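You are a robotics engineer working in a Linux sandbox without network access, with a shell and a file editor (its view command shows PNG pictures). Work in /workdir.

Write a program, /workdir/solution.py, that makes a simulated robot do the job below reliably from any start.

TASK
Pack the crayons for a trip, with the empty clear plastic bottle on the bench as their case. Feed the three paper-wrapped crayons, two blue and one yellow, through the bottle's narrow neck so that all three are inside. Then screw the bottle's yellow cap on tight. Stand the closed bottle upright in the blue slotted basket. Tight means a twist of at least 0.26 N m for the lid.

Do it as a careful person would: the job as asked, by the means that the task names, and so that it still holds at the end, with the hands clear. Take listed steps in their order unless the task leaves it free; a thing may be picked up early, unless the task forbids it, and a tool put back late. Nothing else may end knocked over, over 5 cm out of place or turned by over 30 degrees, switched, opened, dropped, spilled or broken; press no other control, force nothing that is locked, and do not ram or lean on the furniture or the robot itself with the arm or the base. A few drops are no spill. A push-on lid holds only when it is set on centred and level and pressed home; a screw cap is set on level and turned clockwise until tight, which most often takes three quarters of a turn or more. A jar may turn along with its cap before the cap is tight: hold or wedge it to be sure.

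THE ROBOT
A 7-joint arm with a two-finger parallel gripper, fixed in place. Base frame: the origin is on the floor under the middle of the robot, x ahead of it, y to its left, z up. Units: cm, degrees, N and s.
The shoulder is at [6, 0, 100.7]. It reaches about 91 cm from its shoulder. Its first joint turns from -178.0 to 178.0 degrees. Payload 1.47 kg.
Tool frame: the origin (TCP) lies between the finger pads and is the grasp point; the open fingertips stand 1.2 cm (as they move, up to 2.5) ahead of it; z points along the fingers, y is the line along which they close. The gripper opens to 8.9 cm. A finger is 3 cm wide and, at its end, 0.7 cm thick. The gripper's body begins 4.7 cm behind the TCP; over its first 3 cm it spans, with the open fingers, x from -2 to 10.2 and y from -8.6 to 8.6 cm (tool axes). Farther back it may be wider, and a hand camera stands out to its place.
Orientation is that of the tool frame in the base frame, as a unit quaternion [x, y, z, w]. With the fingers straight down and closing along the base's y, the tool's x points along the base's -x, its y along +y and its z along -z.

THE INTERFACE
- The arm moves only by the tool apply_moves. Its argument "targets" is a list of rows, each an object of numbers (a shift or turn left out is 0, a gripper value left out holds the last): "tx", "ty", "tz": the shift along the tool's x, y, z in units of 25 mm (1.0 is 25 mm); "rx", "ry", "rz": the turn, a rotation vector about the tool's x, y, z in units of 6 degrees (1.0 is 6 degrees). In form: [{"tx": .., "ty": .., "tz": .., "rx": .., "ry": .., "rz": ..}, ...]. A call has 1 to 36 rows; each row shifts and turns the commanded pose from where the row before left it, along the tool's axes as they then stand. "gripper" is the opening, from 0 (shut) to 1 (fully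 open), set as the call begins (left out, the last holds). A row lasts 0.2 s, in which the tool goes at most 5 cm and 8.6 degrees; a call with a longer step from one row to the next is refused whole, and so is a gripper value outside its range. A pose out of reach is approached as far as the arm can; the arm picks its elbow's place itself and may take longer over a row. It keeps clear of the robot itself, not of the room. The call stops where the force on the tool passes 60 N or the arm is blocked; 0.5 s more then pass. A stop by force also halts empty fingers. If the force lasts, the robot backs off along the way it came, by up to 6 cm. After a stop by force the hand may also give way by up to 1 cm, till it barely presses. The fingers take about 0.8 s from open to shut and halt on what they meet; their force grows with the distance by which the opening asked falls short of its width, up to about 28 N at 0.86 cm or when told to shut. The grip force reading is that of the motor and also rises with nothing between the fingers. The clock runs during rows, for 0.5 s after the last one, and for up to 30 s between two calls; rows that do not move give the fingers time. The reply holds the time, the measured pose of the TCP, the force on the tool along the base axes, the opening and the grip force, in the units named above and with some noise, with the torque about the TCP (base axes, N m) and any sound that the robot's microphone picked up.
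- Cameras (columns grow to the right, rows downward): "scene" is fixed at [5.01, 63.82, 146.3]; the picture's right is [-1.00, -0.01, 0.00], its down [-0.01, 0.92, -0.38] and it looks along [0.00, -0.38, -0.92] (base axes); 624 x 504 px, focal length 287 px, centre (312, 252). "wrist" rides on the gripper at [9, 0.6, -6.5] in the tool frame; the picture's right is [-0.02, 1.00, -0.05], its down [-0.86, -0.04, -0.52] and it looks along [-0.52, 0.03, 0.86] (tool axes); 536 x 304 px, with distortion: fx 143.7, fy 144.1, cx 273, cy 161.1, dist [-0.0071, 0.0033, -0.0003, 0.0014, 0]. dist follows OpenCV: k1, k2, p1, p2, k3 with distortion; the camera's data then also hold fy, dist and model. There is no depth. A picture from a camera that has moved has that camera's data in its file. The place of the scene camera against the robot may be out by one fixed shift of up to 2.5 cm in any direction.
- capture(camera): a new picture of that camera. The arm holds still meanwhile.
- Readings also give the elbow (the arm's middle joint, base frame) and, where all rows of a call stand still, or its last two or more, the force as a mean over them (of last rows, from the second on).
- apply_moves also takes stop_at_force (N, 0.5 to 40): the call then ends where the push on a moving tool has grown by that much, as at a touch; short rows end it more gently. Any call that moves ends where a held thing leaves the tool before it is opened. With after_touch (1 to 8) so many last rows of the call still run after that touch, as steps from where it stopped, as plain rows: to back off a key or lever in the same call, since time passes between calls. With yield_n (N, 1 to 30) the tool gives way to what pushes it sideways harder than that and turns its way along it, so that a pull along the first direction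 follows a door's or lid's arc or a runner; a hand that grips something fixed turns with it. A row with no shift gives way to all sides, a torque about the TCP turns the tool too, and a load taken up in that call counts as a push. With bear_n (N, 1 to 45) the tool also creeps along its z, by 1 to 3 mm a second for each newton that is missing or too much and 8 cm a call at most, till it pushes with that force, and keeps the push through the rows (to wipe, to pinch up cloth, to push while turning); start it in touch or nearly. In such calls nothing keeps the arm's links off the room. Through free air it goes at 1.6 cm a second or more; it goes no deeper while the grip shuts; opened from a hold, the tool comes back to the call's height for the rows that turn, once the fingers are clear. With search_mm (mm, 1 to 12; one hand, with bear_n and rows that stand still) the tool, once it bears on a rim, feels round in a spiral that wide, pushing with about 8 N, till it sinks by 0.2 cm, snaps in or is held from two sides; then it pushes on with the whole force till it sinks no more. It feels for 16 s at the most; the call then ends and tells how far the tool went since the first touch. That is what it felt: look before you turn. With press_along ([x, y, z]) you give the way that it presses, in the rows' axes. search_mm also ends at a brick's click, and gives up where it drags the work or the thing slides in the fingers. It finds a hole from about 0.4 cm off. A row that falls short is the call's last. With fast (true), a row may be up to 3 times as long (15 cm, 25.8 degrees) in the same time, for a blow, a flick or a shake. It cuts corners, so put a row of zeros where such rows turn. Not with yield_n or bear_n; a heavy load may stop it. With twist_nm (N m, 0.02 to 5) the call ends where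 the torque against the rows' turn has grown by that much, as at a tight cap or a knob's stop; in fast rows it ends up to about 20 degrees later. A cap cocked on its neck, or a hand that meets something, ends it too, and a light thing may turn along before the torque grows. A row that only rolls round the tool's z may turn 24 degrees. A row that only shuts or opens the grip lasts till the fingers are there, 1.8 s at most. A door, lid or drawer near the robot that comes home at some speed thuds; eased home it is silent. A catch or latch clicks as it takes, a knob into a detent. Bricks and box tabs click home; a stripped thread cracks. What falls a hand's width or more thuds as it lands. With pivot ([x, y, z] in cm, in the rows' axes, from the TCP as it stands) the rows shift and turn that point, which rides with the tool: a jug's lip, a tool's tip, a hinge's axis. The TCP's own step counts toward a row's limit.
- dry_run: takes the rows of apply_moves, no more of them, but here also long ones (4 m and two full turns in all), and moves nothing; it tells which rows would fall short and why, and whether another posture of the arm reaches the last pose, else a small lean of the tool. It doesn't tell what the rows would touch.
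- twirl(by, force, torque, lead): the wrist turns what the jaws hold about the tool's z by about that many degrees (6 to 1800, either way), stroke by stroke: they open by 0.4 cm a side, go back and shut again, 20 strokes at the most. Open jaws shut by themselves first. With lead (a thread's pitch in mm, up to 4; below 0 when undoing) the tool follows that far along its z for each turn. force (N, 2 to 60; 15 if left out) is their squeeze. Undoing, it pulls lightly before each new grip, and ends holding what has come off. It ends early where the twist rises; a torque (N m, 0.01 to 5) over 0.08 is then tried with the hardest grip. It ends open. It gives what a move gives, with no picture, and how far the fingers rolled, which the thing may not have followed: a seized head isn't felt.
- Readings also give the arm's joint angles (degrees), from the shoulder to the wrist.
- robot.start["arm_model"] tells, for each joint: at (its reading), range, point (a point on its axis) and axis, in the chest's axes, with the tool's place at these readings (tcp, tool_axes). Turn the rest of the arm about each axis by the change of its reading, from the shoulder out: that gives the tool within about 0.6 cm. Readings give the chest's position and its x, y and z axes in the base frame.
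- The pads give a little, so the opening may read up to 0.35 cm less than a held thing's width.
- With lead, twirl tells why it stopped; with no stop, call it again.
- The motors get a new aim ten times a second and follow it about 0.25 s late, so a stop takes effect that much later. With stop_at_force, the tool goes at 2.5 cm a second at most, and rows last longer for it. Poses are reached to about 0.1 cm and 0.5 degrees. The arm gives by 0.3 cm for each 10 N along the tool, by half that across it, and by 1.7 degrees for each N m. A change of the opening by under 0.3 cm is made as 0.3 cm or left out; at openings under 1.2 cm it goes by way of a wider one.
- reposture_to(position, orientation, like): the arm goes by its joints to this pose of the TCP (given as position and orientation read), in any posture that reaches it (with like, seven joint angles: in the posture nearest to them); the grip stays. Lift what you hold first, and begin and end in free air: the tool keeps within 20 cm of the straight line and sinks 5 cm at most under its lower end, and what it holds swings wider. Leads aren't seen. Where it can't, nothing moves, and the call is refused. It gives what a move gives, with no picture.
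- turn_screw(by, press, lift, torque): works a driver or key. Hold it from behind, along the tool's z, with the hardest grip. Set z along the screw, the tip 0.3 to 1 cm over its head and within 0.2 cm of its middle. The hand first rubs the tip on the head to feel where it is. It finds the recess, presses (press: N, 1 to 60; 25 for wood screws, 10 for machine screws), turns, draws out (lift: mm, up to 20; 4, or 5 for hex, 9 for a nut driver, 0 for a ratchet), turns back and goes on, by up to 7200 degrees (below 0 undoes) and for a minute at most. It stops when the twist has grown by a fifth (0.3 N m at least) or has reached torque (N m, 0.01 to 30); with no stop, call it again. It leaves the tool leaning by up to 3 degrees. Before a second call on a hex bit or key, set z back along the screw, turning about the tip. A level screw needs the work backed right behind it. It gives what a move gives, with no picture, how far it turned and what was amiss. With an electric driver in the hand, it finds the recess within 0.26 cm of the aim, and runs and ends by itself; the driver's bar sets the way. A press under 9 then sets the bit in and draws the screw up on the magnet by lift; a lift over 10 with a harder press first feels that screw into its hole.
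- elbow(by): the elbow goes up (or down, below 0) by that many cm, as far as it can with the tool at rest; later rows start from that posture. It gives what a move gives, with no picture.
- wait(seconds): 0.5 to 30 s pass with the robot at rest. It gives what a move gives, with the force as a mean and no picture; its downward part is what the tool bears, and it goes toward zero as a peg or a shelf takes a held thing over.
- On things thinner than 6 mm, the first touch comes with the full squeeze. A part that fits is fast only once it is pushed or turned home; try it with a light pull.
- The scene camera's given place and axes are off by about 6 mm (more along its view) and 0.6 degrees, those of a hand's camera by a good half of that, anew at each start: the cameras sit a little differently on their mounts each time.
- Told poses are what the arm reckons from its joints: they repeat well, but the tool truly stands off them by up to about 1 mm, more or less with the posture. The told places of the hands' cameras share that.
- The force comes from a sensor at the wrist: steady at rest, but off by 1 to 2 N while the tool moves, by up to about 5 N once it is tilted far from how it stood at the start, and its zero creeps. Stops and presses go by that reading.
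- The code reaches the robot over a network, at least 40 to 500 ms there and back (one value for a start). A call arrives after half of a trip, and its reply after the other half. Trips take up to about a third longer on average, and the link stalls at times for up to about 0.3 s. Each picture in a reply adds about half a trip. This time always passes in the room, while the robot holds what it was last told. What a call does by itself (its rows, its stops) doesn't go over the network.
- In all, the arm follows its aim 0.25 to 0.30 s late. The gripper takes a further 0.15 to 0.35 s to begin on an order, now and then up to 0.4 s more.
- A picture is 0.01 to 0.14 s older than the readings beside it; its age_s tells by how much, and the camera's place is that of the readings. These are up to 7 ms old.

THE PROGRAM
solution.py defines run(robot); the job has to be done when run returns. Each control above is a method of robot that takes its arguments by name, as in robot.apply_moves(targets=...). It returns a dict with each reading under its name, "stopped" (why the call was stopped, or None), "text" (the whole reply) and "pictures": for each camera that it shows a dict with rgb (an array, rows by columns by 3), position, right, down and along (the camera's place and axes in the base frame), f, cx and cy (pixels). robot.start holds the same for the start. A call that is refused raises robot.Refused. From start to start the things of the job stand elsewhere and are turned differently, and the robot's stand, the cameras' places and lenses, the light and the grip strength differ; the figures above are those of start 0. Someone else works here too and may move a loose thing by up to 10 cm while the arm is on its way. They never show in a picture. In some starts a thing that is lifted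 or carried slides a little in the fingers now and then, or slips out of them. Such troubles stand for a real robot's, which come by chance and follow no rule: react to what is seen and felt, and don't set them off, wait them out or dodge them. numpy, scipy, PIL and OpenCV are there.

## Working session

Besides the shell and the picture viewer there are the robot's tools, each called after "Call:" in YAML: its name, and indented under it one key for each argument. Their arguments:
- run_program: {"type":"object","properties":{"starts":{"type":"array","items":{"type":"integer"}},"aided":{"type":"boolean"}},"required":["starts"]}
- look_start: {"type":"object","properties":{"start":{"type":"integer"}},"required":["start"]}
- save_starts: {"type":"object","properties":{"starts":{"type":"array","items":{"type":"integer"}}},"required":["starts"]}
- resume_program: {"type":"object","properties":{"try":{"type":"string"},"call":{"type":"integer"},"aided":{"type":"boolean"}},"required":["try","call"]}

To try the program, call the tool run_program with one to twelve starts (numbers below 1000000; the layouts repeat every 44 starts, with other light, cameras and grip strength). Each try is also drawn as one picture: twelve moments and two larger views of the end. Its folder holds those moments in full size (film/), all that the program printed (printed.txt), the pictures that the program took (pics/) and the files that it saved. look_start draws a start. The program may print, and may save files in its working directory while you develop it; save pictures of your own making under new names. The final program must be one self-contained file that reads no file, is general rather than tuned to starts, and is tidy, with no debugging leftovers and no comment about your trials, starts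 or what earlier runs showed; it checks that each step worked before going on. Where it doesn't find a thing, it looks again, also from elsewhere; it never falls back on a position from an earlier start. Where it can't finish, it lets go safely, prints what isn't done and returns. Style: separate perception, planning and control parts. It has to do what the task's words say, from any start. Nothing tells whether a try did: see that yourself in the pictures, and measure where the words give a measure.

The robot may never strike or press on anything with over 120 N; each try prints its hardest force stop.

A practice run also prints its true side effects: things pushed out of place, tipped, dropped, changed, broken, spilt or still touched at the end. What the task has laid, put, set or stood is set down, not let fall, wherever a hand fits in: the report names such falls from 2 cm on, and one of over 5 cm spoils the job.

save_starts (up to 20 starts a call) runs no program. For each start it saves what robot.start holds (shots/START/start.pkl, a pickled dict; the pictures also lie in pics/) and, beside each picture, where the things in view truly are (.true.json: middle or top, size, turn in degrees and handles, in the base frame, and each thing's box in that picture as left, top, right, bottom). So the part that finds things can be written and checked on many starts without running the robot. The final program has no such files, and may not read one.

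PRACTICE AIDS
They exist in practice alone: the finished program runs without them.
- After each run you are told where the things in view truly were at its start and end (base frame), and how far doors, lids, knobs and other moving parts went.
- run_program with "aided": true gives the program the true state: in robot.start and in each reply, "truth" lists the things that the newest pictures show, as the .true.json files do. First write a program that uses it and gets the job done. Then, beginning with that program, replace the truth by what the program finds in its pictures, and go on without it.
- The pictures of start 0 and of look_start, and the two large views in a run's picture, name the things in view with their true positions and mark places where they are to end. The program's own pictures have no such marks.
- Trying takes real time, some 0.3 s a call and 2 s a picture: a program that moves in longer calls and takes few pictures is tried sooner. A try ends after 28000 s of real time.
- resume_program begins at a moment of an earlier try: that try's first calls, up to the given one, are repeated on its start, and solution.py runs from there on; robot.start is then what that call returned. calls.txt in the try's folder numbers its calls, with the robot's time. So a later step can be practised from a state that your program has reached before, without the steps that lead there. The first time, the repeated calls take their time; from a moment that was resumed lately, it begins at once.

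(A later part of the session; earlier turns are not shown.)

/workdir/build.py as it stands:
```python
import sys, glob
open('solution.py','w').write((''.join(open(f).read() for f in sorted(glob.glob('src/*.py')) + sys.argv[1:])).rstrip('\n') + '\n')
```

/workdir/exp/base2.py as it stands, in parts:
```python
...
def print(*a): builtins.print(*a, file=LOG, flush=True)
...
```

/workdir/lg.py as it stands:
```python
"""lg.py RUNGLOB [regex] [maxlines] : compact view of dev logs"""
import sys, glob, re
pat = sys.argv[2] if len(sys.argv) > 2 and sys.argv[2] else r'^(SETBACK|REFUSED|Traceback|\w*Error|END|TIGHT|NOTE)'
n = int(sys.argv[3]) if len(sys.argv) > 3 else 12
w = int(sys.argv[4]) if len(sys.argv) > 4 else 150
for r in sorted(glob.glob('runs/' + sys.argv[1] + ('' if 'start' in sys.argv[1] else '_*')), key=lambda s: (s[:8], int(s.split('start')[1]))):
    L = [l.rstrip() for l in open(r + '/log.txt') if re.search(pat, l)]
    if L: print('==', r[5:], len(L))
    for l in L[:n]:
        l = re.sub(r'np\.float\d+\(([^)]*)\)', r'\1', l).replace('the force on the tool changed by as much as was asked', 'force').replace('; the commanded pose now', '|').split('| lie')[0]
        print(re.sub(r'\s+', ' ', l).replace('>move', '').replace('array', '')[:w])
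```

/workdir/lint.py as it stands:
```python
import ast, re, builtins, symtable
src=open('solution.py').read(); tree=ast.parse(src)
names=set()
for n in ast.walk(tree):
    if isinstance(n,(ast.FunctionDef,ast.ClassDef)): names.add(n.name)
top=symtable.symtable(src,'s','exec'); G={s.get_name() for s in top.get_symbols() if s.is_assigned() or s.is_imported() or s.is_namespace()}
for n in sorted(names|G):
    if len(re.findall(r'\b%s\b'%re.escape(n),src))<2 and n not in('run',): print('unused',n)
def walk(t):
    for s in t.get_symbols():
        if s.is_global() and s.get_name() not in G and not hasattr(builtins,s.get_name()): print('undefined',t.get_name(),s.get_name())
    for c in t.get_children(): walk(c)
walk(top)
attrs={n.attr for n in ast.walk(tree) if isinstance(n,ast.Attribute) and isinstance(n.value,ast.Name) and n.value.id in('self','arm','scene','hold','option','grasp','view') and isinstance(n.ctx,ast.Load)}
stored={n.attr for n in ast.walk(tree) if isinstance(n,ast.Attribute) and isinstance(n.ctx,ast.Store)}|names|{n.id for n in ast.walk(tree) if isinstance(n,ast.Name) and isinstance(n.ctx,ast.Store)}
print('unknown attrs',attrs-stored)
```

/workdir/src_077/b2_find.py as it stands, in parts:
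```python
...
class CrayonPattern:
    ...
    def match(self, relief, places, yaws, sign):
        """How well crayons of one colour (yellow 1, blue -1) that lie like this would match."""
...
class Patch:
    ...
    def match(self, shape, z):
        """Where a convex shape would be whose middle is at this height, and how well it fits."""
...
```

Call:
run_program:
  starts: [1013,1020,1045,1052,1030]
  aided: true

```text
start 1013: the program ran to its end; ended at 462 s after 289 calls; force stops 1, the hardest at 62 N; side effects: none; picture: runs/076_start1013/film.png
truly, at the start (base frame, cm): crayon middle [16.5, 40.0, 75.7], turned 126.0 degrees; bottle top [38.1, 34.0, 75.7], turned 140.0 degrees; crayon middle [4.9, 55.4, 75.7], turned -87.0 degrees; crayon middle [39.2, 46.1, 75.7], turned 13.0 degrees; water bottle middle [38.1, 34.0, 86.0], turned 140.0 degrees; green basket's bag middle [24.2, 83.1, 89.2]; green basket's bag drawstring middle [24.3, 83.9, 89.5]; lid middle [40.4, 41.6, 76.0], turned 19.0 degrees
truly, at the end (base frame, cm): crayon middle [16.5, 40.0, 75.7], turned 126.0 degrees; bottle top [57.8, 40.6, 76.1], turned -1.0 degrees; crayon middle [4.9, 55.4, 75.7], turned -87.0 degrees; crayon middle [39.2, 46.1, 75.7], turned 13.0 degrees; water bottle middle [57.8, 40.6, 86.4], turned -1.0 degrees; blue waste basket top [57.7, 40.1, 75.7], turned 47.0 degrees; lid middle [57.8, 40.6, 96.7], turned 44.0 degrees; waste basket middle [57.7, 40.1, 85.9], turned 47.0 degrees; paper ball middle [43.3, 53.0, 77.5], turned 11.0 degrees; orange peel middle [76.7, 41.0, 75.9], turned -164.0 degrees; orange peel middle [58.9, 61.5, 76.0], turned 70.0 degrees; paper cup middle [65.5, 68.8, 81.1], turned 47.0 degrees; outer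 folded bag strip middle [40.7, 68.4, 76.5], its own corners [[29.2, 64.5, 75.4], [38.1, 56.5, 75.4], [45.3, 64.4, 75.4], [36.4, 72.5, 75.4]], 37% lying open; bin bag roll middle [42.1, 69.9, 77.2], turned -42.0 degrees; inner folded bag strip middle [42.1, 69.8, 77.0], its own corners [[36.4, 72.5, 75.4], [45.3, 64.5, 75.4], [46.7, 66.1, 75.5], [37.8, 74.1, 75.5]], 15% lying open
truly, parts that move: light switch rocker turns from -7 (shut) to 7 (open) degrees: 7 at the start, 7 to 7 on the way, 7 at the end
Trying again: injected.
Trying again: injected.
Done; the cap took a twist of at least 0.32 N m.

start 1020: the program ran to its end; ended at 485 s after 271 calls; force stops 0; side effects: none; picture: runs/076_start1020/film.png
truly, at the start (base frame, cm): crayon middle [37.4, 61.0, 75.5], turned 144.0 degrees; bottle top [40.1, 18.7, 75.5], turned -78.0 degrees; crayon middle [37.3, 36.2, 75.5], turned 133.0 degrees; crayon middle [57.1, 33.3, 75.5], turned 76.0 degrees; water bottle middle [40.1, 18.7, 85.7], turned -78.0 degrees; waste basket middle [65.1, -5.0, 85.6], turned 1.0 degrees; lid middle [50.2, 4.0, 75.7], turned -45.0 degrees
truly, at the end (base frame, cm): crayon middle [37.4, 61.0, 75.5], turned 144.0 degrees; bottle top [64.3, -3.1, 75.9], turned -62.0 degrees; crayon middle [37.3, 36.2, 75.5], turned 133.0 degrees; crayon middle [57.1, 33.3, 75.5], turned 76.0 degrees; water bottle middle [64.3, -3.1, 86.1], turned -62.0 degrees; blue waste basket top [63.5, -5.2, 75.5], turned 4.0 degrees; lid middle [64.3, -3.1, 96.5], turned -150.0 degrees; waste basket middle [63.5, -5.2, 85.6], turned 4.0 degrees; paper ball middle [65.4, 14.9, 77.2], turned -103.0 degrees; paper ball middle [74.4, -22.2, 76.9], turned -45.0 degrees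; paper ball middle [85.3, 3.1, 77.6], turned 7.0 degrees; orange peel middle [80.8, 12.4, 75.7], turned -5.0 degrees; orange peel middle [86.3, -20.0, 75.6], turned 147.0 degrees; paper cup middle [93.0, 12.9, 81.2], turned 40.0 degrees; kitchen roll middle [100.4, -14.9, 86.4], turned 18.0 degrees; juice box middle [100.2, -1.9, 81.0], turned 33.0 degrees
Trying again: injected.
Trying again: injected.
Done; the cap took a twist of at least 0.32 N m.

start 1045: the program ran to its end; ended at 627 s after 401 calls; force stops 0; side effects: none; picture: runs/076_start1045/film.png
truly, at the start (base frame, cm): crayon middle [25.3, 34.7, 77.1], turned -51.0 degrees; bottle top [45.1, 23.2, 77.1], turned -147.0 degrees; crayon middle [31.5, 38.1, 77.1], turned 112.0 degrees; crayon middle [10.6, 49.3, 77.1], turned -156.0 degrees; water bottle middle [45.1, 23.2, 87.4], turned -147.0 degrees
truly, at the end (base frame, cm): crayon middle [25.3, 34.7, 77.1], turned -51.0 degrees; bottle top [58.7, 29.6, 77.5], turned -79.0 degrees; crayon middle [31.5, 38.1, 77.1], turned 112.0 degrees; crayon middle [10.6, 49.3, 77.1], turned -156.0 degrees; water bottle middle [58.7, 29.6, 87.8], turned -79.0 degrees; blue waste basket top [57.5, 30.0, 77.1], turned 16.0 degrees; lid middle [58.7, 29.6, 98.1], turned 121.0 degrees; waste basket middle [57.5, 30.0, 87.2], turned 16.0 degrees; paper ball middle [48.7, 44.7, 78.8], turned -59.0 degrees; paper ball middle [76.0, 21.6, 78.8], turned 14.0 degrees; paper ball middle [71.1, 46.4, 79.0], turned 40.0 degrees; orange peel middle [77.7, 29.0, 77.3], turned 166.0 degrees; orange peel middle [56.3, 54.2, 77.4], turned 31.0 degrees; paper cup middle [65.8, 60.9, 82.1], turned 98.0 degrees; kitchen roll middle [92.5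, 38.5, 88.9], turned 61.0 degrees; outer folded bag strip middle [46.0, 60.8, 77.9], its own corners [[34.0, 58.7, 76.7], [41.5, 49.4, 76.7], [49.8, 56.2, 76.8], [42.3, 65.5, 76.8]], 37% lying open
truly, parts that move: spray bottle trigger turns from 0 (shut) to 20 (open) degrees: -0 at the start, -0 to -0 on the way, -0 at the end
Trying again: injected.
Trying again: injected.
Done; the cap took a twist of at least 0.29 N m.

start 1052: the program ran to its end; ended at 446 s after 294 calls; force stops 0; side effects: none; picture: runs/076_start1052/film.png
truly, at the start (base frame, cm): crayon middle [40.3, 24.3, 75.5], turned -129.0 degrees; bottle top [50.1, 32.4, 75.5], turned 66.0 degrees; crayon middle [38.8, 51.8, 75.5], turned 75.0 degrees; crayon middle [44.8, 14.1, 75.5], turned 166.0 degrees; water bottle middle [50.1, 32.4, 85.8], turned 66.0 degrees
truly, at the end (base frame, cm): crayon middle [40.3, 24.3, 75.5], turned -129.0 degrees; crayon middle [38.8, 51.8, 75.5], turned 75.0 degrees; crayon middle [44.8, 14.1, 75.5], turned 166.0 degrees; water bottle middle [62.6, -15.8, 86.2], turned 21.0 degrees; lid middle [62.6, -15.8, 96.5], turned 68.0 degrees; waste basket middle [59.5, -14.5, 85.6], turned -9.0 degrees; paper ball middle [69.0, -25.4, 77.2], turned -75.0 degrees; paper ball middle [67.0, 6.6, 77.5], turned -31.0 degrees; orange peel middle [71.8, -31.6, 75.8], turned 166.0 degrees; paper ball middle [80.3, -5.3, 77.4], turned -76.0 degrees; orange peel middle [79.4, 5.0, 75.8], turned 0.0 degrees; lid middle [93.9, -13.4, 86.7], turned 53.0 degrees; kitchen roll middle [92.6, -27.7, 87.4], turned 18.0 degrees; juice box middle [93.9, -13.4, 81.0], turned 53.0 degrees; paper cup middle [90.4, 6.6, 80.7], turned 40.0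 degrees; outer folded bag strip middle [72.6, 20.5, 76.3], its own corners [[62.3, 27.1, 75.1], [61.7, 15.1, 75.1], [72.3, 14.5, 75.2], [73.0, 26.5, 75.2]], 37% lying open
Trying again: injected.
Trying again: injected.
Done; the cap took a twist of at least 0.34 N m.

start 1030: the program ran to its end; ended at 424 s after 262 calls; force stops 0; side effects: none; picture: runs/076_start1030/film.png
truly, at the start (base frame, cm): crayon middle [48.0, 32.7, 76.0], turned 136.0 degrees; bottle top [34.2, 25.8, 76.0], turned 16.0 degrees; crayon middle [39.5, 14.0, 76.0], turned 173.0 degrees; crayon middle [43.6, 53.7, 76.0], turned -144.0 degrees; water bottle middle [34.2, 25.8, 86.3], turned 16.0 degrees
truly, at the end (base frame, cm): crayon middle [48.0, 32.7, 76.0], turned 136.0 degrees; bottle top [61.5, -5.1, 76.4], turned -53.0 degrees; crayon middle [39.5, 14.0, 76.0], turned 173.0 degrees; crayon middle [43.6, 53.7, 76.0], turned -144.0 degrees; water bottle middle [61.5, -5.1, 86.7], turned -53.0 degrees; blue waste basket top [60.6, -4.2, 76.0], turned 0.0 degrees; lid middle [61.5, -5.1, 97.0], turned -159.0 degrees; waste basket middle [60.6, -4.2, 86.1], turned 0.0 degrees; paper ball middle [61.7, -20.1, 77.7], turned 26.0 degrees; orange peel middle [75.9, -17.7, 76.2], turned 136.0 degrees; orange peel middle [77.1, 16.7, 76.3], turned 10.0 degrees; paper ball middle [91.2, 3.7, 78.0], turned -11.0 degrees; paper cup middle [90.6, 14.2, 81.0], turned 0.0 degrees; outer folded bag strip middle [69.2, 27.7, 76.8], its own corners [[58.3, 33.2, 75.6], [58.9, 21.2, 75.6], [69.6, 21.7, 75.7], [69.0, 33.7, 75.7]], 37% lying open; bin bag roll middle [71.2, 27.8, 77.5], turned -87.0 degrees; inner folded bag strip middle [71.2, 27.8, 77.3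], its own corners [[69.1, 33.7, 75.7], [69.7, 21.7, 75.7], [71.8, 21.8, 75.7], [71.2, 33.8, 75.7]], 15% lying open
truly, parts that move: spray bottle trigger turns from 0 (shut) to 20 (open) degrees: -0 at the start, -0 to -0 on the way, -0 at the end
Trying again: injected.
Trying again: injected.
Done; the cap took a twist of at least 0.46 N m.
```

```bash
cd /workdir && python3 lg.py 076 '^(NOTE leaned|Traceback)' 4 110; python3 build.py && python3 lint.py; awk 'length>100' solution.py; grep -nE "truth|SPY|pickle|open\(|log\(|injected" solution.py; diff solution.py solution_070.py; cp solution.py solution_077.py; rm -rf src_077; cp -r src src_077; md5sum solution.py
```

```text
== 076_start1013 2
NOTE leaned [([53.7, 40.5, 86.6], 19)] [58.94 39.77 75.45]
NOTE leaned [([55.4, 37.5, 86.5], 22)] [57.65 40.25 75.45]
== 076_start1020 2
NOTE leaned [([61.4, -9.7, 86.3], 19)] [65.25 -4.97 75.04]
NOTE leaned [([60.6, -3.1, 86.2], 23)] [64. -6.77 75.04]
== 076_start1030 2
NOTE leaned [([57.4, -3.7, 86.8], 20)] [61.45 -5.21 75.51]
NOTE leaned [([58.3, -1.3, 86.8], 21)] [61.23 -5.18 75.51]
== 076_start1045 2
NOTE leaned [([54.4, 30.5, 87.9], 20)] [59.14 29.26 76.72]
NOTE leaned [([53.9, 30.9, 87.9], 21)] [58.4 29.7 76.72]
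== 076_start1052 2
NOTE leaned [([56.6, -12.1, 86.4], 19)] [ 60.8 -13.16 75.27]
NOTE leaned [([55.7, -16.9, 86.4], 15)] [ 60.86 -13.23 75.27]
unknown attrs set()
195:        red, green, blue = np.moveaxis(np.log(self.rgb + 12), -1, 0)
29d28
< BOTTLE_LEAN = 22.0  # How far the bottle leans if it rests against the basket's wall.
674c673
<         return Pose(self.ring + 0.7 * heading(inward), hand_axes(inward, BOTTLE_LEAN))
---
>         return Pose(self.ring + 0.7 * heading(inward), hand_axes(inward, 22.0))
1057,1058c1056
<         return [CapGrasp(inward + yaw, pitch)
<                 for yaw, pitch in ((0, BOTTLE_LEAN), (180, 0), (180, 12))]
---
>         return [CapGrasp(inward + yaw, pitch) for yaw, pitch in product((0, 180), (0, -12, 12))]
1131d1128
<     hurdle = 0.0 if scene.bottle_in_basket else basket.heights[-1]
1134,1135c1131,1133
<         corners = [standing(pose.to_base(foot), hurdle + above, min(lean, 14.0)),
<                    standing(goal, hurdle + above, lean), standing(goal, 2.0, 0.0)]
---
>         height = basket.heights[-1] + above
>         corners = [standing(pose.to_base(foot), height, min(lean, 14.0)),
>                    standing(goal, height, lean), standing(goal, 2.0, 0.0)]
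1350d1347
<             self.check_hold()
1360d1356
<                     self.check_hold()
1842c1838
<         if not (scene.bottle_in_basket or self.sight_basket(hold.body)):
---
>         if not self.sight_basket(hold.body):
a1933cec66271e888547dd9810259e75  solution.py
```

```bash
cd /workdir && python3 - <<'EOF'
import glob, re, numpy as np
rows = []
for f in glob.glob('runs/*/log.txt'):
    basket = None; best = 99
    for l in open(f):
        m = re.match(r'SCENE \S+ \[([^\]]*)\] ring \[([^\]]*)\]', l)
        if m:
            basket = np.array(m.group(1).split(), float)[:2]; ring = np.array(m.group(2).split(), float)[:2]
        elif basket is not None and re.match(r'(RING|NOTE bottle moved) \[', l):
            ring = np.array(re.search(r'\[([^\]]*)\]', l).group(1).split(), float)[:2]
        elif 'stow' in l: break
        else: continue
        best = min(best, np.linalg.norm(ring - basket))
    if best < 99: rows.append((round(best, 1), f.split('/')[1]))
rows.sort(); print(len(rows)); print(rows[:25])
EOF
```

```text
94
[(np.float64(15.1), '074_start1045'), (np.float64(15.2), '067_start1045'), (np.float64(15.2), '075_start1045'), (np.float64(15.2), '076_start1045'), (np.float64(19.5), '062_start1040'), (np.float64(20.4), '058_start1048'), (np.float64(20.4), '074_start1043'), (np.float64(20.6), '069_start1049'), (np.float64(20.7), '058_start1042'), (np.float64(20.7), '067_start1049'), (np.float64(21.1), '060_start1035'), (np.float64(21.2), '067_start1050'), (np.float64(21.4), '069_start1054'), (np.float64(21.6), '062_start1013'), (np.float64(21.6), '074_start1013'), (np.float64(21.7), '027_start0'), (np.float64(21.7), '031_start1'), (np.float64(21.7), '073_start1013'), (np.float64(21.7), '075_start1013'), (np.float64(21.7), '076_start1013'), (np.float64(21.9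), '035_start1'), (np.float64(22.0), '060_start1028'), (np.float64(22.2), '060_start1031'), (np.float64(22.2), '061_start1031'), (np.float64(22.3), '067_start1046')]
```

```bash
cd /workdir && md5sum solution.py solution_077.py && ls runs | tail -3
```

```text
a1933cec66271e888547dd9810259e75  solution.py
a1933cec66271e888547dd9810259e75  solution_077.py
076_start1030
076_start1045
076_start1052
```

Call:
run_program:
  starts: [5050,5051,5052,5053,5054,5055,5056,5057,5058,5059]

```text
start 5050: the program ran to its end; ended at 544 s after 289 calls; force stops 0; side effects: none; picture: runs/077_start5050/film.png
truly, at the start (base frame, cm): crayon middle [21.5, 41.7, 75.5], turned 179.0 degrees; bottle top [38.7, 25.8, 75.5], turned 25.0 degrees; crayon middle [33.7, 49.5, 75.5], turned -156.0 degrees; crayon middle [41.3, 39.3, 75.5], turned 50.0 degrees; water bottle middle [38.7, 25.8, 85.8], turned 25.0 degrees
truly, at the end (base frame, cm): crayon middle [58.5, 37.4, 80.1], turned 13.0 degrees; bottle top [58.5, 36.6, 75.9], turned -45.0 degrees; crayon middle [58.7, 35.8, 80.0], turned -157.0 degrees; crayon middle [59.3, 36.9, 80.3], turned 12.0 degrees; water bottle middle [58.5, 36.6, 86.2], turned -45.0 degrees; blue waste basket top [58.2, 36.5, 75.5], turned 62.0 degrees; lid middle [58.5, 36.6, 96.5], turned 73.0 degrees; waste basket middle [58.2, 36.5, 85.6], turned 62.0 degrees; paper ball middle [48.5, 55.1, 77.2], turned -71.0 degrees; paper ball middle [76.9, 28.0, 77.0], turned -10.0 degrees
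Done; the cap took a twist of at least 0.46 N m.

start 5051: the program ran to its end; ended at 452 s after 270 calls; force stops 0; side effects: none; picture: runs/077_start5051/film.png
truly, at the start (base frame, cm): crayon middle [34.8, 28.1, 76.8], turned -8.0 degrees; bottle top [17.4, 49.0, 76.8], turned 39.0 degrees; crayon middle [3.2, 54.8, 76.8], turned 8.0 degrees; crayon middle [13.2, 66.0, 76.8], turned 82.0 degrees; water bottle middle [17.4, 49.0, 87.0], turned 39.0 degrees; blue waste basket top [57.4, 36.7, 76.7], turned 29.0 degrees
truly, at the end (base frame, cm): crayon middle [58.3, 36.3, 81.1], turned 39.0 degrees; bottle top [57.6, 37.0, 77.2], turned 134.0 degrees; crayon middle [57.8, 36.9, 81.0], turned 41.0 degrees; crayon middle [58.4, 37.7, 81.2], turned 128.0 degrees; water bottle middle [57.6, 37.0, 87.4], turned 134.0 degrees; lid middle [57.6, 37.0, 97.8], turned 105.0 degrees; waste basket middle [57.4, 36.7, 86.9], turned 29.0 degrees; paper ball middle [73.8, 31.3, 78.4], turned 32.0 degrees; paper ball middle [43.0, 54.4, 78.4], turned -66.0 degrees; orange peel middle [54.2, 55.9, 77.0], turned 35.0 degrees; paper ball middle [70.2, 54.7, 78.7], turned -20.0 degrees
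truly, parts that move: light switch rocker turns from -7 (shut) to 7 (open) degrees: 7 at the start, 7 to 7 on the way, 7 at the end
Done; the cap took a twist of at least 0.32 N m.

start 5052: the program ran to its end; ended at 571 s after 326 calls; force stops 0; side effects: none; picture: runs/077_start5052/film.png
truly, at the start (base frame, cm): crayon middle [22.7, 69.3, 76.7], turned 131.0 degrees; bottle top [34.2, 44.0, 76.7], turned -89.0 degrees; crayon middle [18.2, 62.0, 76.7], turned 38.0 degrees; crayon middle [24.4, 50.3, 76.7], turned -15.0 degrees; water bottle middle [34.2, 44.0, 86.9], turned -89.0 degrees; blue waste basket top [61.0, 32.8, 76.6], turned 57.0 degrees; waste basket middle [61.0, 32.8, 86.8], turned 57.0 degrees; lid middle [42.5, 28.0, 76.9], turned -14.0 degrees
truly, at the end (base frame, cm): crayon middle [60.3, 32.2, 81.1], turned -59.0 degrees; bottle top [61.3, 33.0, 77.1], turned 64.0 degrees; crayon middle [61.1, 31.9, 81.5], turned 80.0 degrees; crayon middle [60.7, 33.1, 81.0], turned -118.0 degrees; water bottle middle [61.2, 33.0, 87.3], turned 64.0 degrees; blue waste basket top [61.0, 32.8, 76.6], turned 57.0 degrees; lid middle [61.2, 33.0, 97.7], turned 118.0 degrees; waste basket middle [61.0, 32.8, 86.8], turned 57.0 degrees; paper ball middle [50.0, 49.2, 78.6], turned -50.0 degrees; paper ball middle [78.4, 26.9, 78.2], turned 5.0 degrees; orange peel middle [61.4, 53.4, 76.9], turned 25.0 degrees
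Trying again: a crayon isn't where it was.
Done; the cap took a twist of at least 0.38 N m.

start 5053: the program ran to its end; ended at 1013 s after 558 calls; force stops 0; side effects: none; picture: runs/077_start5053/film.png
truly, at the start (base frame, cm): crayon middle [10.3, 67.7, 75.4], turned -8.0 degrees; bottle top [36.4, 31.7, 75.4], turned 51.0 degrees; crayon middle [22.3, 38.7, 75.4], turned -66.0 degrees; crayon middle [36.7, 76.1, 75.4], turned 133.0 degrees; water bottle middle [36.4, 31.7, 85.7], turned 51.0 degrees; blue waste basket top [54.1, 42.3, 75.4], turned 44.0 degrees; waste basket middle [54.1, 42.3, 85.6], turned 44.0 degrees; lid middle [37.0, 40.5, 75.7], turned 67.0 degrees
truly, at the end (base frame, cm): crayon middle [54.6, 42.5, 79.7], turned -64.0 degrees; bottle top [54.2, 42.5, 75.8], turned 9.0 degrees; crayon middle [54.7, 41.6, 79.8], turned -147.0 degrees; water bottle middle [54.2, 42.5, 86.1], turned 9.0 degrees; blue waste basket top [54.1, 42.3, 75.4], turned 44.0 degrees; lid middle [54.2, 42.5, 96.4], turned 166.0 degrees; waste basket middle [54.1, 42.3, 85.6], turned 44.0 degrees; orange peel middle [69.2, 42.5, 75.7], turned -138.0 degrees; paper ball middle [71.2, 35.9, 77.0], turned 67.0 degrees; paper ball middle [40.9, 57.7, 77.2], turned 12.0 degrees; orange peel middle [52.3, 62.3, 75.7], turned 31.0 degrees
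Trying again: the crayon slipped.
Trying again: the crayon slipped.
Trying again: the cap slipped.
Trying again: the cap slipped.
Trying again: the cap slipped.
Done; the cap took a twist of at least 0.46 N m.

start 5054: the program ran to its end; ended at 416 s after 255 calls; force stops 0; side effects: none; picture: runs/077_start5054/film.png
truly, at the start (base frame, cm): crayon middle [13.4, 40.5, 76.9], turned 51.0 degrees; bottle top [27.1, 24.0, 76.9], turned -121.0 degrees; crayon middle [3.5, 53.1, 76.9], turned 157.0 degrees; crayon middle [31.8, 43.2, 76.9], turned 92.0 degrees; water bottle middle [27.1, 24.0, 87.2], turned -121.0 degrees
truly, at the end (base frame, cm): crayon middle [53.3, 31.1, 81.4], turned 70.0 degrees; bottle top [52.6, 31.3, 77.3], turned 161.0 degrees; crayon middle [52.4, 31.3, 81.2], turned -113.0 degrees; water bottle middle [52.6, 31.3, 87.6], turned 161.0 degrees; blue waste basket top [52.5, 31.1, 76.9], turned 25.0 degrees; lid middle [52.6, 31.3, 97.9], turned -118.0 degrees; waste basket middle [52.5, 31.1, 87.0], turned 25.0 degrees
Done; the cap took a twist of at least 0.46 N m.

start 5055: the program ran to its end; ended at 440 s after 255 calls; force stops 0; side effects: none; picture: runs/077_start5055/film.png
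truly, at the start (base frame, cm): crayon middle [16.3, 37.2, 75.5], turned -29.0 degrees; bottle top [28.4, 45.2, 75.5], turned -73.0 degrees; crayon middle [6.1, 49.0, 75.5], turned -40.0 degrees; water bottle middle [28.4, 45.2, 85.7], turned -73.0 degrees; lid middle [38.0, 38.8, 75.7], turned 38.0 degrees; waste basket middle [52.4, 30.0, 85.6], turned 30.0 degrees; paper ball middle [49.8, 45.7, 77.3], turned -80.0 degrees; orange peel middle [46.1, 53.0, 75.8], turned 6.0 degrees
truly, at the end (base frame, cm): crayon middle [52.5, 29.3, 79.7], turned -179.0 degrees; bottle top [52.6, 30.0, 75.9], turned -135.0 degrees; crayon middle [53.0, 31.2, 80.1], turned -10.0 degrees; crayon middle [53.9, 30.0, 80.4], turned 11.0 degrees; water bottle middle [52.6, 30.0, 86.1], turned -135.0 degrees; blue waste basket top [52.4, 30.0, 75.4], turned 30.0 degrees; lid middle [52.6, 30.0, 96.5], turned 88.0 degrees; waste basket middle [52.4, 30.0, 85.6], turned 30.0 degrees
Done; the cap took a twist of at least 0.46 N m.

start 5056: the program ran to its end; ended at 482 s after 302 calls; force stops 0; side effects: none; picture: runs/077_start5056/film.png
truly, at the start (base frame, cm): crayon middle [40.2, 24.3, 75.5], turned -129.0 degrees; bottle top [50.1, 32.5, 75.5], turned 66.0 degrees; crayon middle [38.8, 51.8, 75.5], turned 75.0 degrees; crayon middle [44.8, 14.1, 75.5], turned 166.0 degrees; water bottle middle [50.1, 32.5, 85.8], turned 66.0 degrees; blue waste basket top [60.7, -13.1, 75.5], turned -14.0 degrees; green basket's bag middle [73.6, 42.7, 89.0]; green basket's bag drawstring middle [74.4, 43.1, 89.3]
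truly, at the end (base frame, cm): bottle top [60.8, -13.0, 75.9], turned -36.0 degrees; crayon middle [60.2, -13.8, 79.9], turned -42.0 degrees; crayon middle [61.0, -12.7, 79.8], turned -29.0 degrees; water bottle middle [60.8, -13.0, 86.2], turned -36.0 degrees; blue waste basket top [60.7, -13.1, 75.5], turned -14.0 degrees; lid middle [60.8, -13.0, 96.5], turned 116.0 degrees; waste basket middle [60.7, -13.1, 85.6], turned -14.0 degrees
Trying again: the fingers missed the crayon.
Done; the cap took a twist of at least 0.46 N m.

start 5057: the program ran to its end; ended at 1080 s after 692 calls; force stops 0; side effects: none; picture: runs/077_start5057/film.png
truly, at the start (base frame, cm): crayon middle [42.2, 42.9, 77.0], turned 52.0 degrees; bottle top [13.0, 44.2, 77.0], turned 56.0 degrees; crayon middle [3.6, 63.1, 77.0], turned -137.0 degrees; crayon middle [13.2, 59.2, 77.0], turned 52.0 degrees; water bottle middle [13.0, 44.2, 87.2], turned 56.0 degrees; blue waste basket top [59.1, 34.7, 77.0], turned 35.0 degrees
truly, at the end (base frame, cm): crayon middle [59.6, 34.4, 81.3], turned 36.0 degrees; bottle top [59.2, 34.9, 77.4], turned 143.0 degrees; crayon middle [59.4, 35.2, 81.4], turned -28.0 degrees; water bottle middle [59.2, 34.9, 87.6], turned 143.0 degrees; blue waste basket top [59.1, 34.7, 77.0], turned 35.0 degrees; lid middle [59.2, 34.9, 98.0], turned -82.0 degrees; waste basket middle [59.1, 34.7, 87.1], turned 35.0 degrees; paper ball middle [49.1, 47.8, 78.7], turned -25.0 degrees; paper ball middle [74.2, 27.7, 78.7], turned 17.0 degrees; paper ball middle [66.6, 51.5, 79.0], turned 9.0 degrees; orange peel middle [54.0, 53.0, 77.3], turned 91.0 degrees
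Trying again: the crayon slipped.
Trying again: the cap slipped.
Trying again: the fingers missed the cap.
Trying again: the cap isn't to be seen.
Trying again: the cap slipped.
Trying again: the fingers missed the cap.
Trying again: the cap isn't to be seen.
Done; the cap took a twist of at least 0.32 N m.

start 5058: the program ran to its end; ended at 682 s after 387 calls; force stops 0; side effects: none; picture: runs/077_start5058/film.png
truly, at the start (base frame, cm): crayon middle [-0.1, 73.5, 76.0], turned 58.0 degrees; bottle top [30.6, 51.1, 76.0], turned -48.0 degrees; crayon middle [35.2, 35.2, 76.0], turned -24.0 degrees; crayon middle [8.2, 56.2, 76.0], turned -50.0 degrees; water bottle middle [30.6, 51.1, 86.2], turned -48.0 degrees
truly, at the end (base frame, cm): crayon middle [55.8, 42.8, 80.3], turned -121.0 degrees; bottle top [55.1, 43.3, 76.4], turned -102.0 degrees; crayon middle [55.7, 43.6, 80.3], turned -55.0 degrees; crayon middle [54.3, 42.7, 80.8], turned 6.0 degrees; water bottle middle [55.1, 43.3, 86.6], turned -102.0 degrees; lid middle [55.1, 43.3, 97.0], turned -151.0 degrees; waste basket middle [55.0, 43.4, 86.1], turned 29.0 degrees; paper ball middle [65.2, 32.0, 77.4], turned 11.0 degrees; paper ball middle [42.9, 58.0, 77.9], turned 4.0 degrees; orange peel middle [70.9, 43.8, 76.2], turned 154.0 degrees; paper ball middle [63.2, 67.1, 78.0], turned 58.0 degrees; orange peel middle [50.6, 68.9, 76.3], turned 100.0 degrees; kitchen roll middle [86.1, 59.9, 86.4], turned 71.0 degrees
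Done; the cap took a twist of at least 0.29 N m.

start 5059: the program ran to its end; ended at 501 s after 252 calls; force stops 0; side effects: none; picture: runs/077_start5059/film.png
truly, at the start (base frame, cm): crayon middle [11.2, 44.8, 75.7], turned 125.0 degrees; bottle top [14.7, 35.1, 75.7], turned 115.0 degrees; crayon middle [14.7, 63.0, 75.7], turned 129.0 degrees; crayon middle [8.7, 60.8, 75.7], turned 2.0 degrees; water bottle middle [14.7, 35.1, 86.0], turned 115.0 degrees; green basket's bag middle [22.6, 79.0, 89.2]; green basket's bag drawstring middle [22.8, 79.9, 89.5]; waste basket middle [22.7, 79.0, 85.8], turned 43.0 degrees
truly, at the end (base frame, cm): crayon middle [54.1, 33.7, 80.4], turned 98.0 degrees; water bottle middle [53.6, 33.9, 86.4], turned -149.0 degrees; lid middle [53.6, 33.9, 96.7], turned -22.0 degrees; waste basket middle [53.4, 33.8, 85.8], turned 56.0 degrees
Done; the cap took a twist of at least 0.32 N m.
```

```bash
cd /workdir && md5sum solution.py runs/077_start5050/solution.py; cat feeds.py; python3 feeds.py 5053 5054 5056 5057 5059
```

```text
a1933cec66271e888547dd9810259e75  solution.py
a1933cec66271e888547dd9810259e75  runs/077_start5050/solution.py
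import sys, glob, json, cv2, numpy as np
rows=[]
for run in sys.argv[1:]:
    run=glob.glob('runs/*_start'+run)[-1] if run.isdigit() else 'runs/'+run
    ims=[]
    for f in sorted(glob.glob(run+'/pics/*_wrist.json')):
        c=json.load(open(f))
        if c['along'][2]>-0.56:
            im=cv2.imread(f[:-4]+'png')[120:304,200:346]; ims.append(cv2.resize(im,None,fx=1.2,fy=1.2))
    n=len(ims); ims=(ims[-3:]+[ims[0]*0]*3)[:3]; r=np.hstack(ims+[ims[0][:,:8]*0])
    cv2.putText(r,run[-4:]+' n=%d'%n,(2,16),0,0.6,(0,0,255),2); rows.append(r)
while len(rows)%2: rows.append(rows[0]*0)
cv2.imwrite('tmp/m.png',np.vstack([np.hstack(rows[i:i+2]) for i in range(0,len(rows),2)]))
```

View /workdir/tmp/m.png

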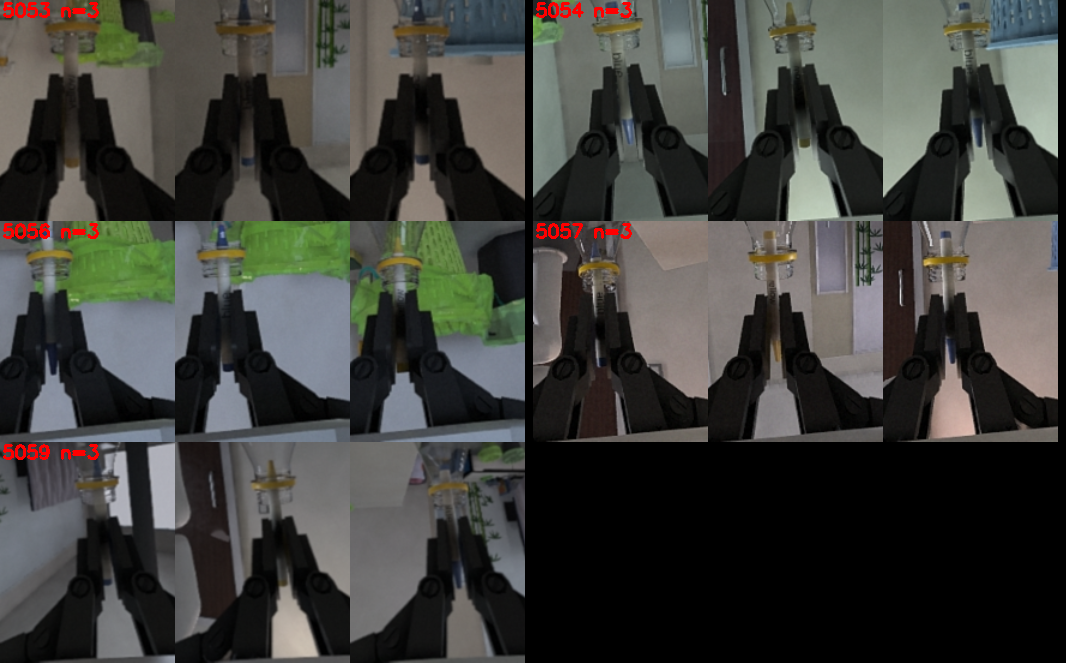

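```bash
cd /workdir && head -5 runs/077_start5057/calls.txt | cut -c1-200; for s in 5053 5057 5056 5052; do echo == $s; grep -iE "left the tool|thud|slid" runs/077_start$s/calls.txt | cut -c1-170; done; echo == 5058; grep -ciE "twist_nm" runs/077_start5058/calls.txt; grep -iE "twist_nm|torque" runs/077_start5058/calls.txt | cut -c1-170 | tail -30
```

```text
1 0.8 s apply_moves
2 2.9 s reposture_to
3 3.0 s capture
4 5.0 s reposture_to
5 5.1 s capture
== 5053
== 5057
== 5056
== 5052
== 5058
0
```

View /workdir/runs/077_start5057/film.png

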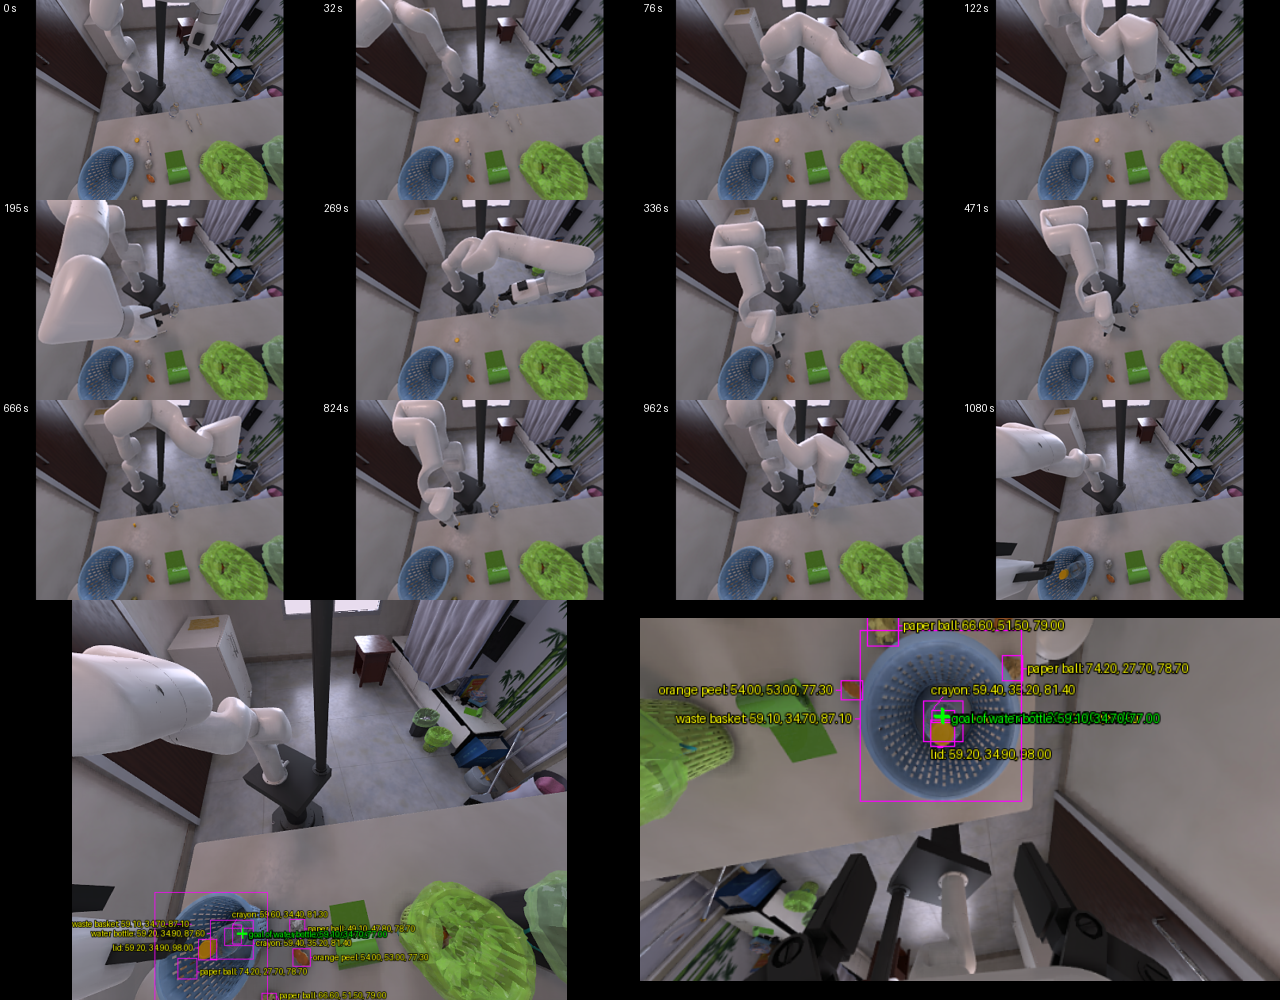

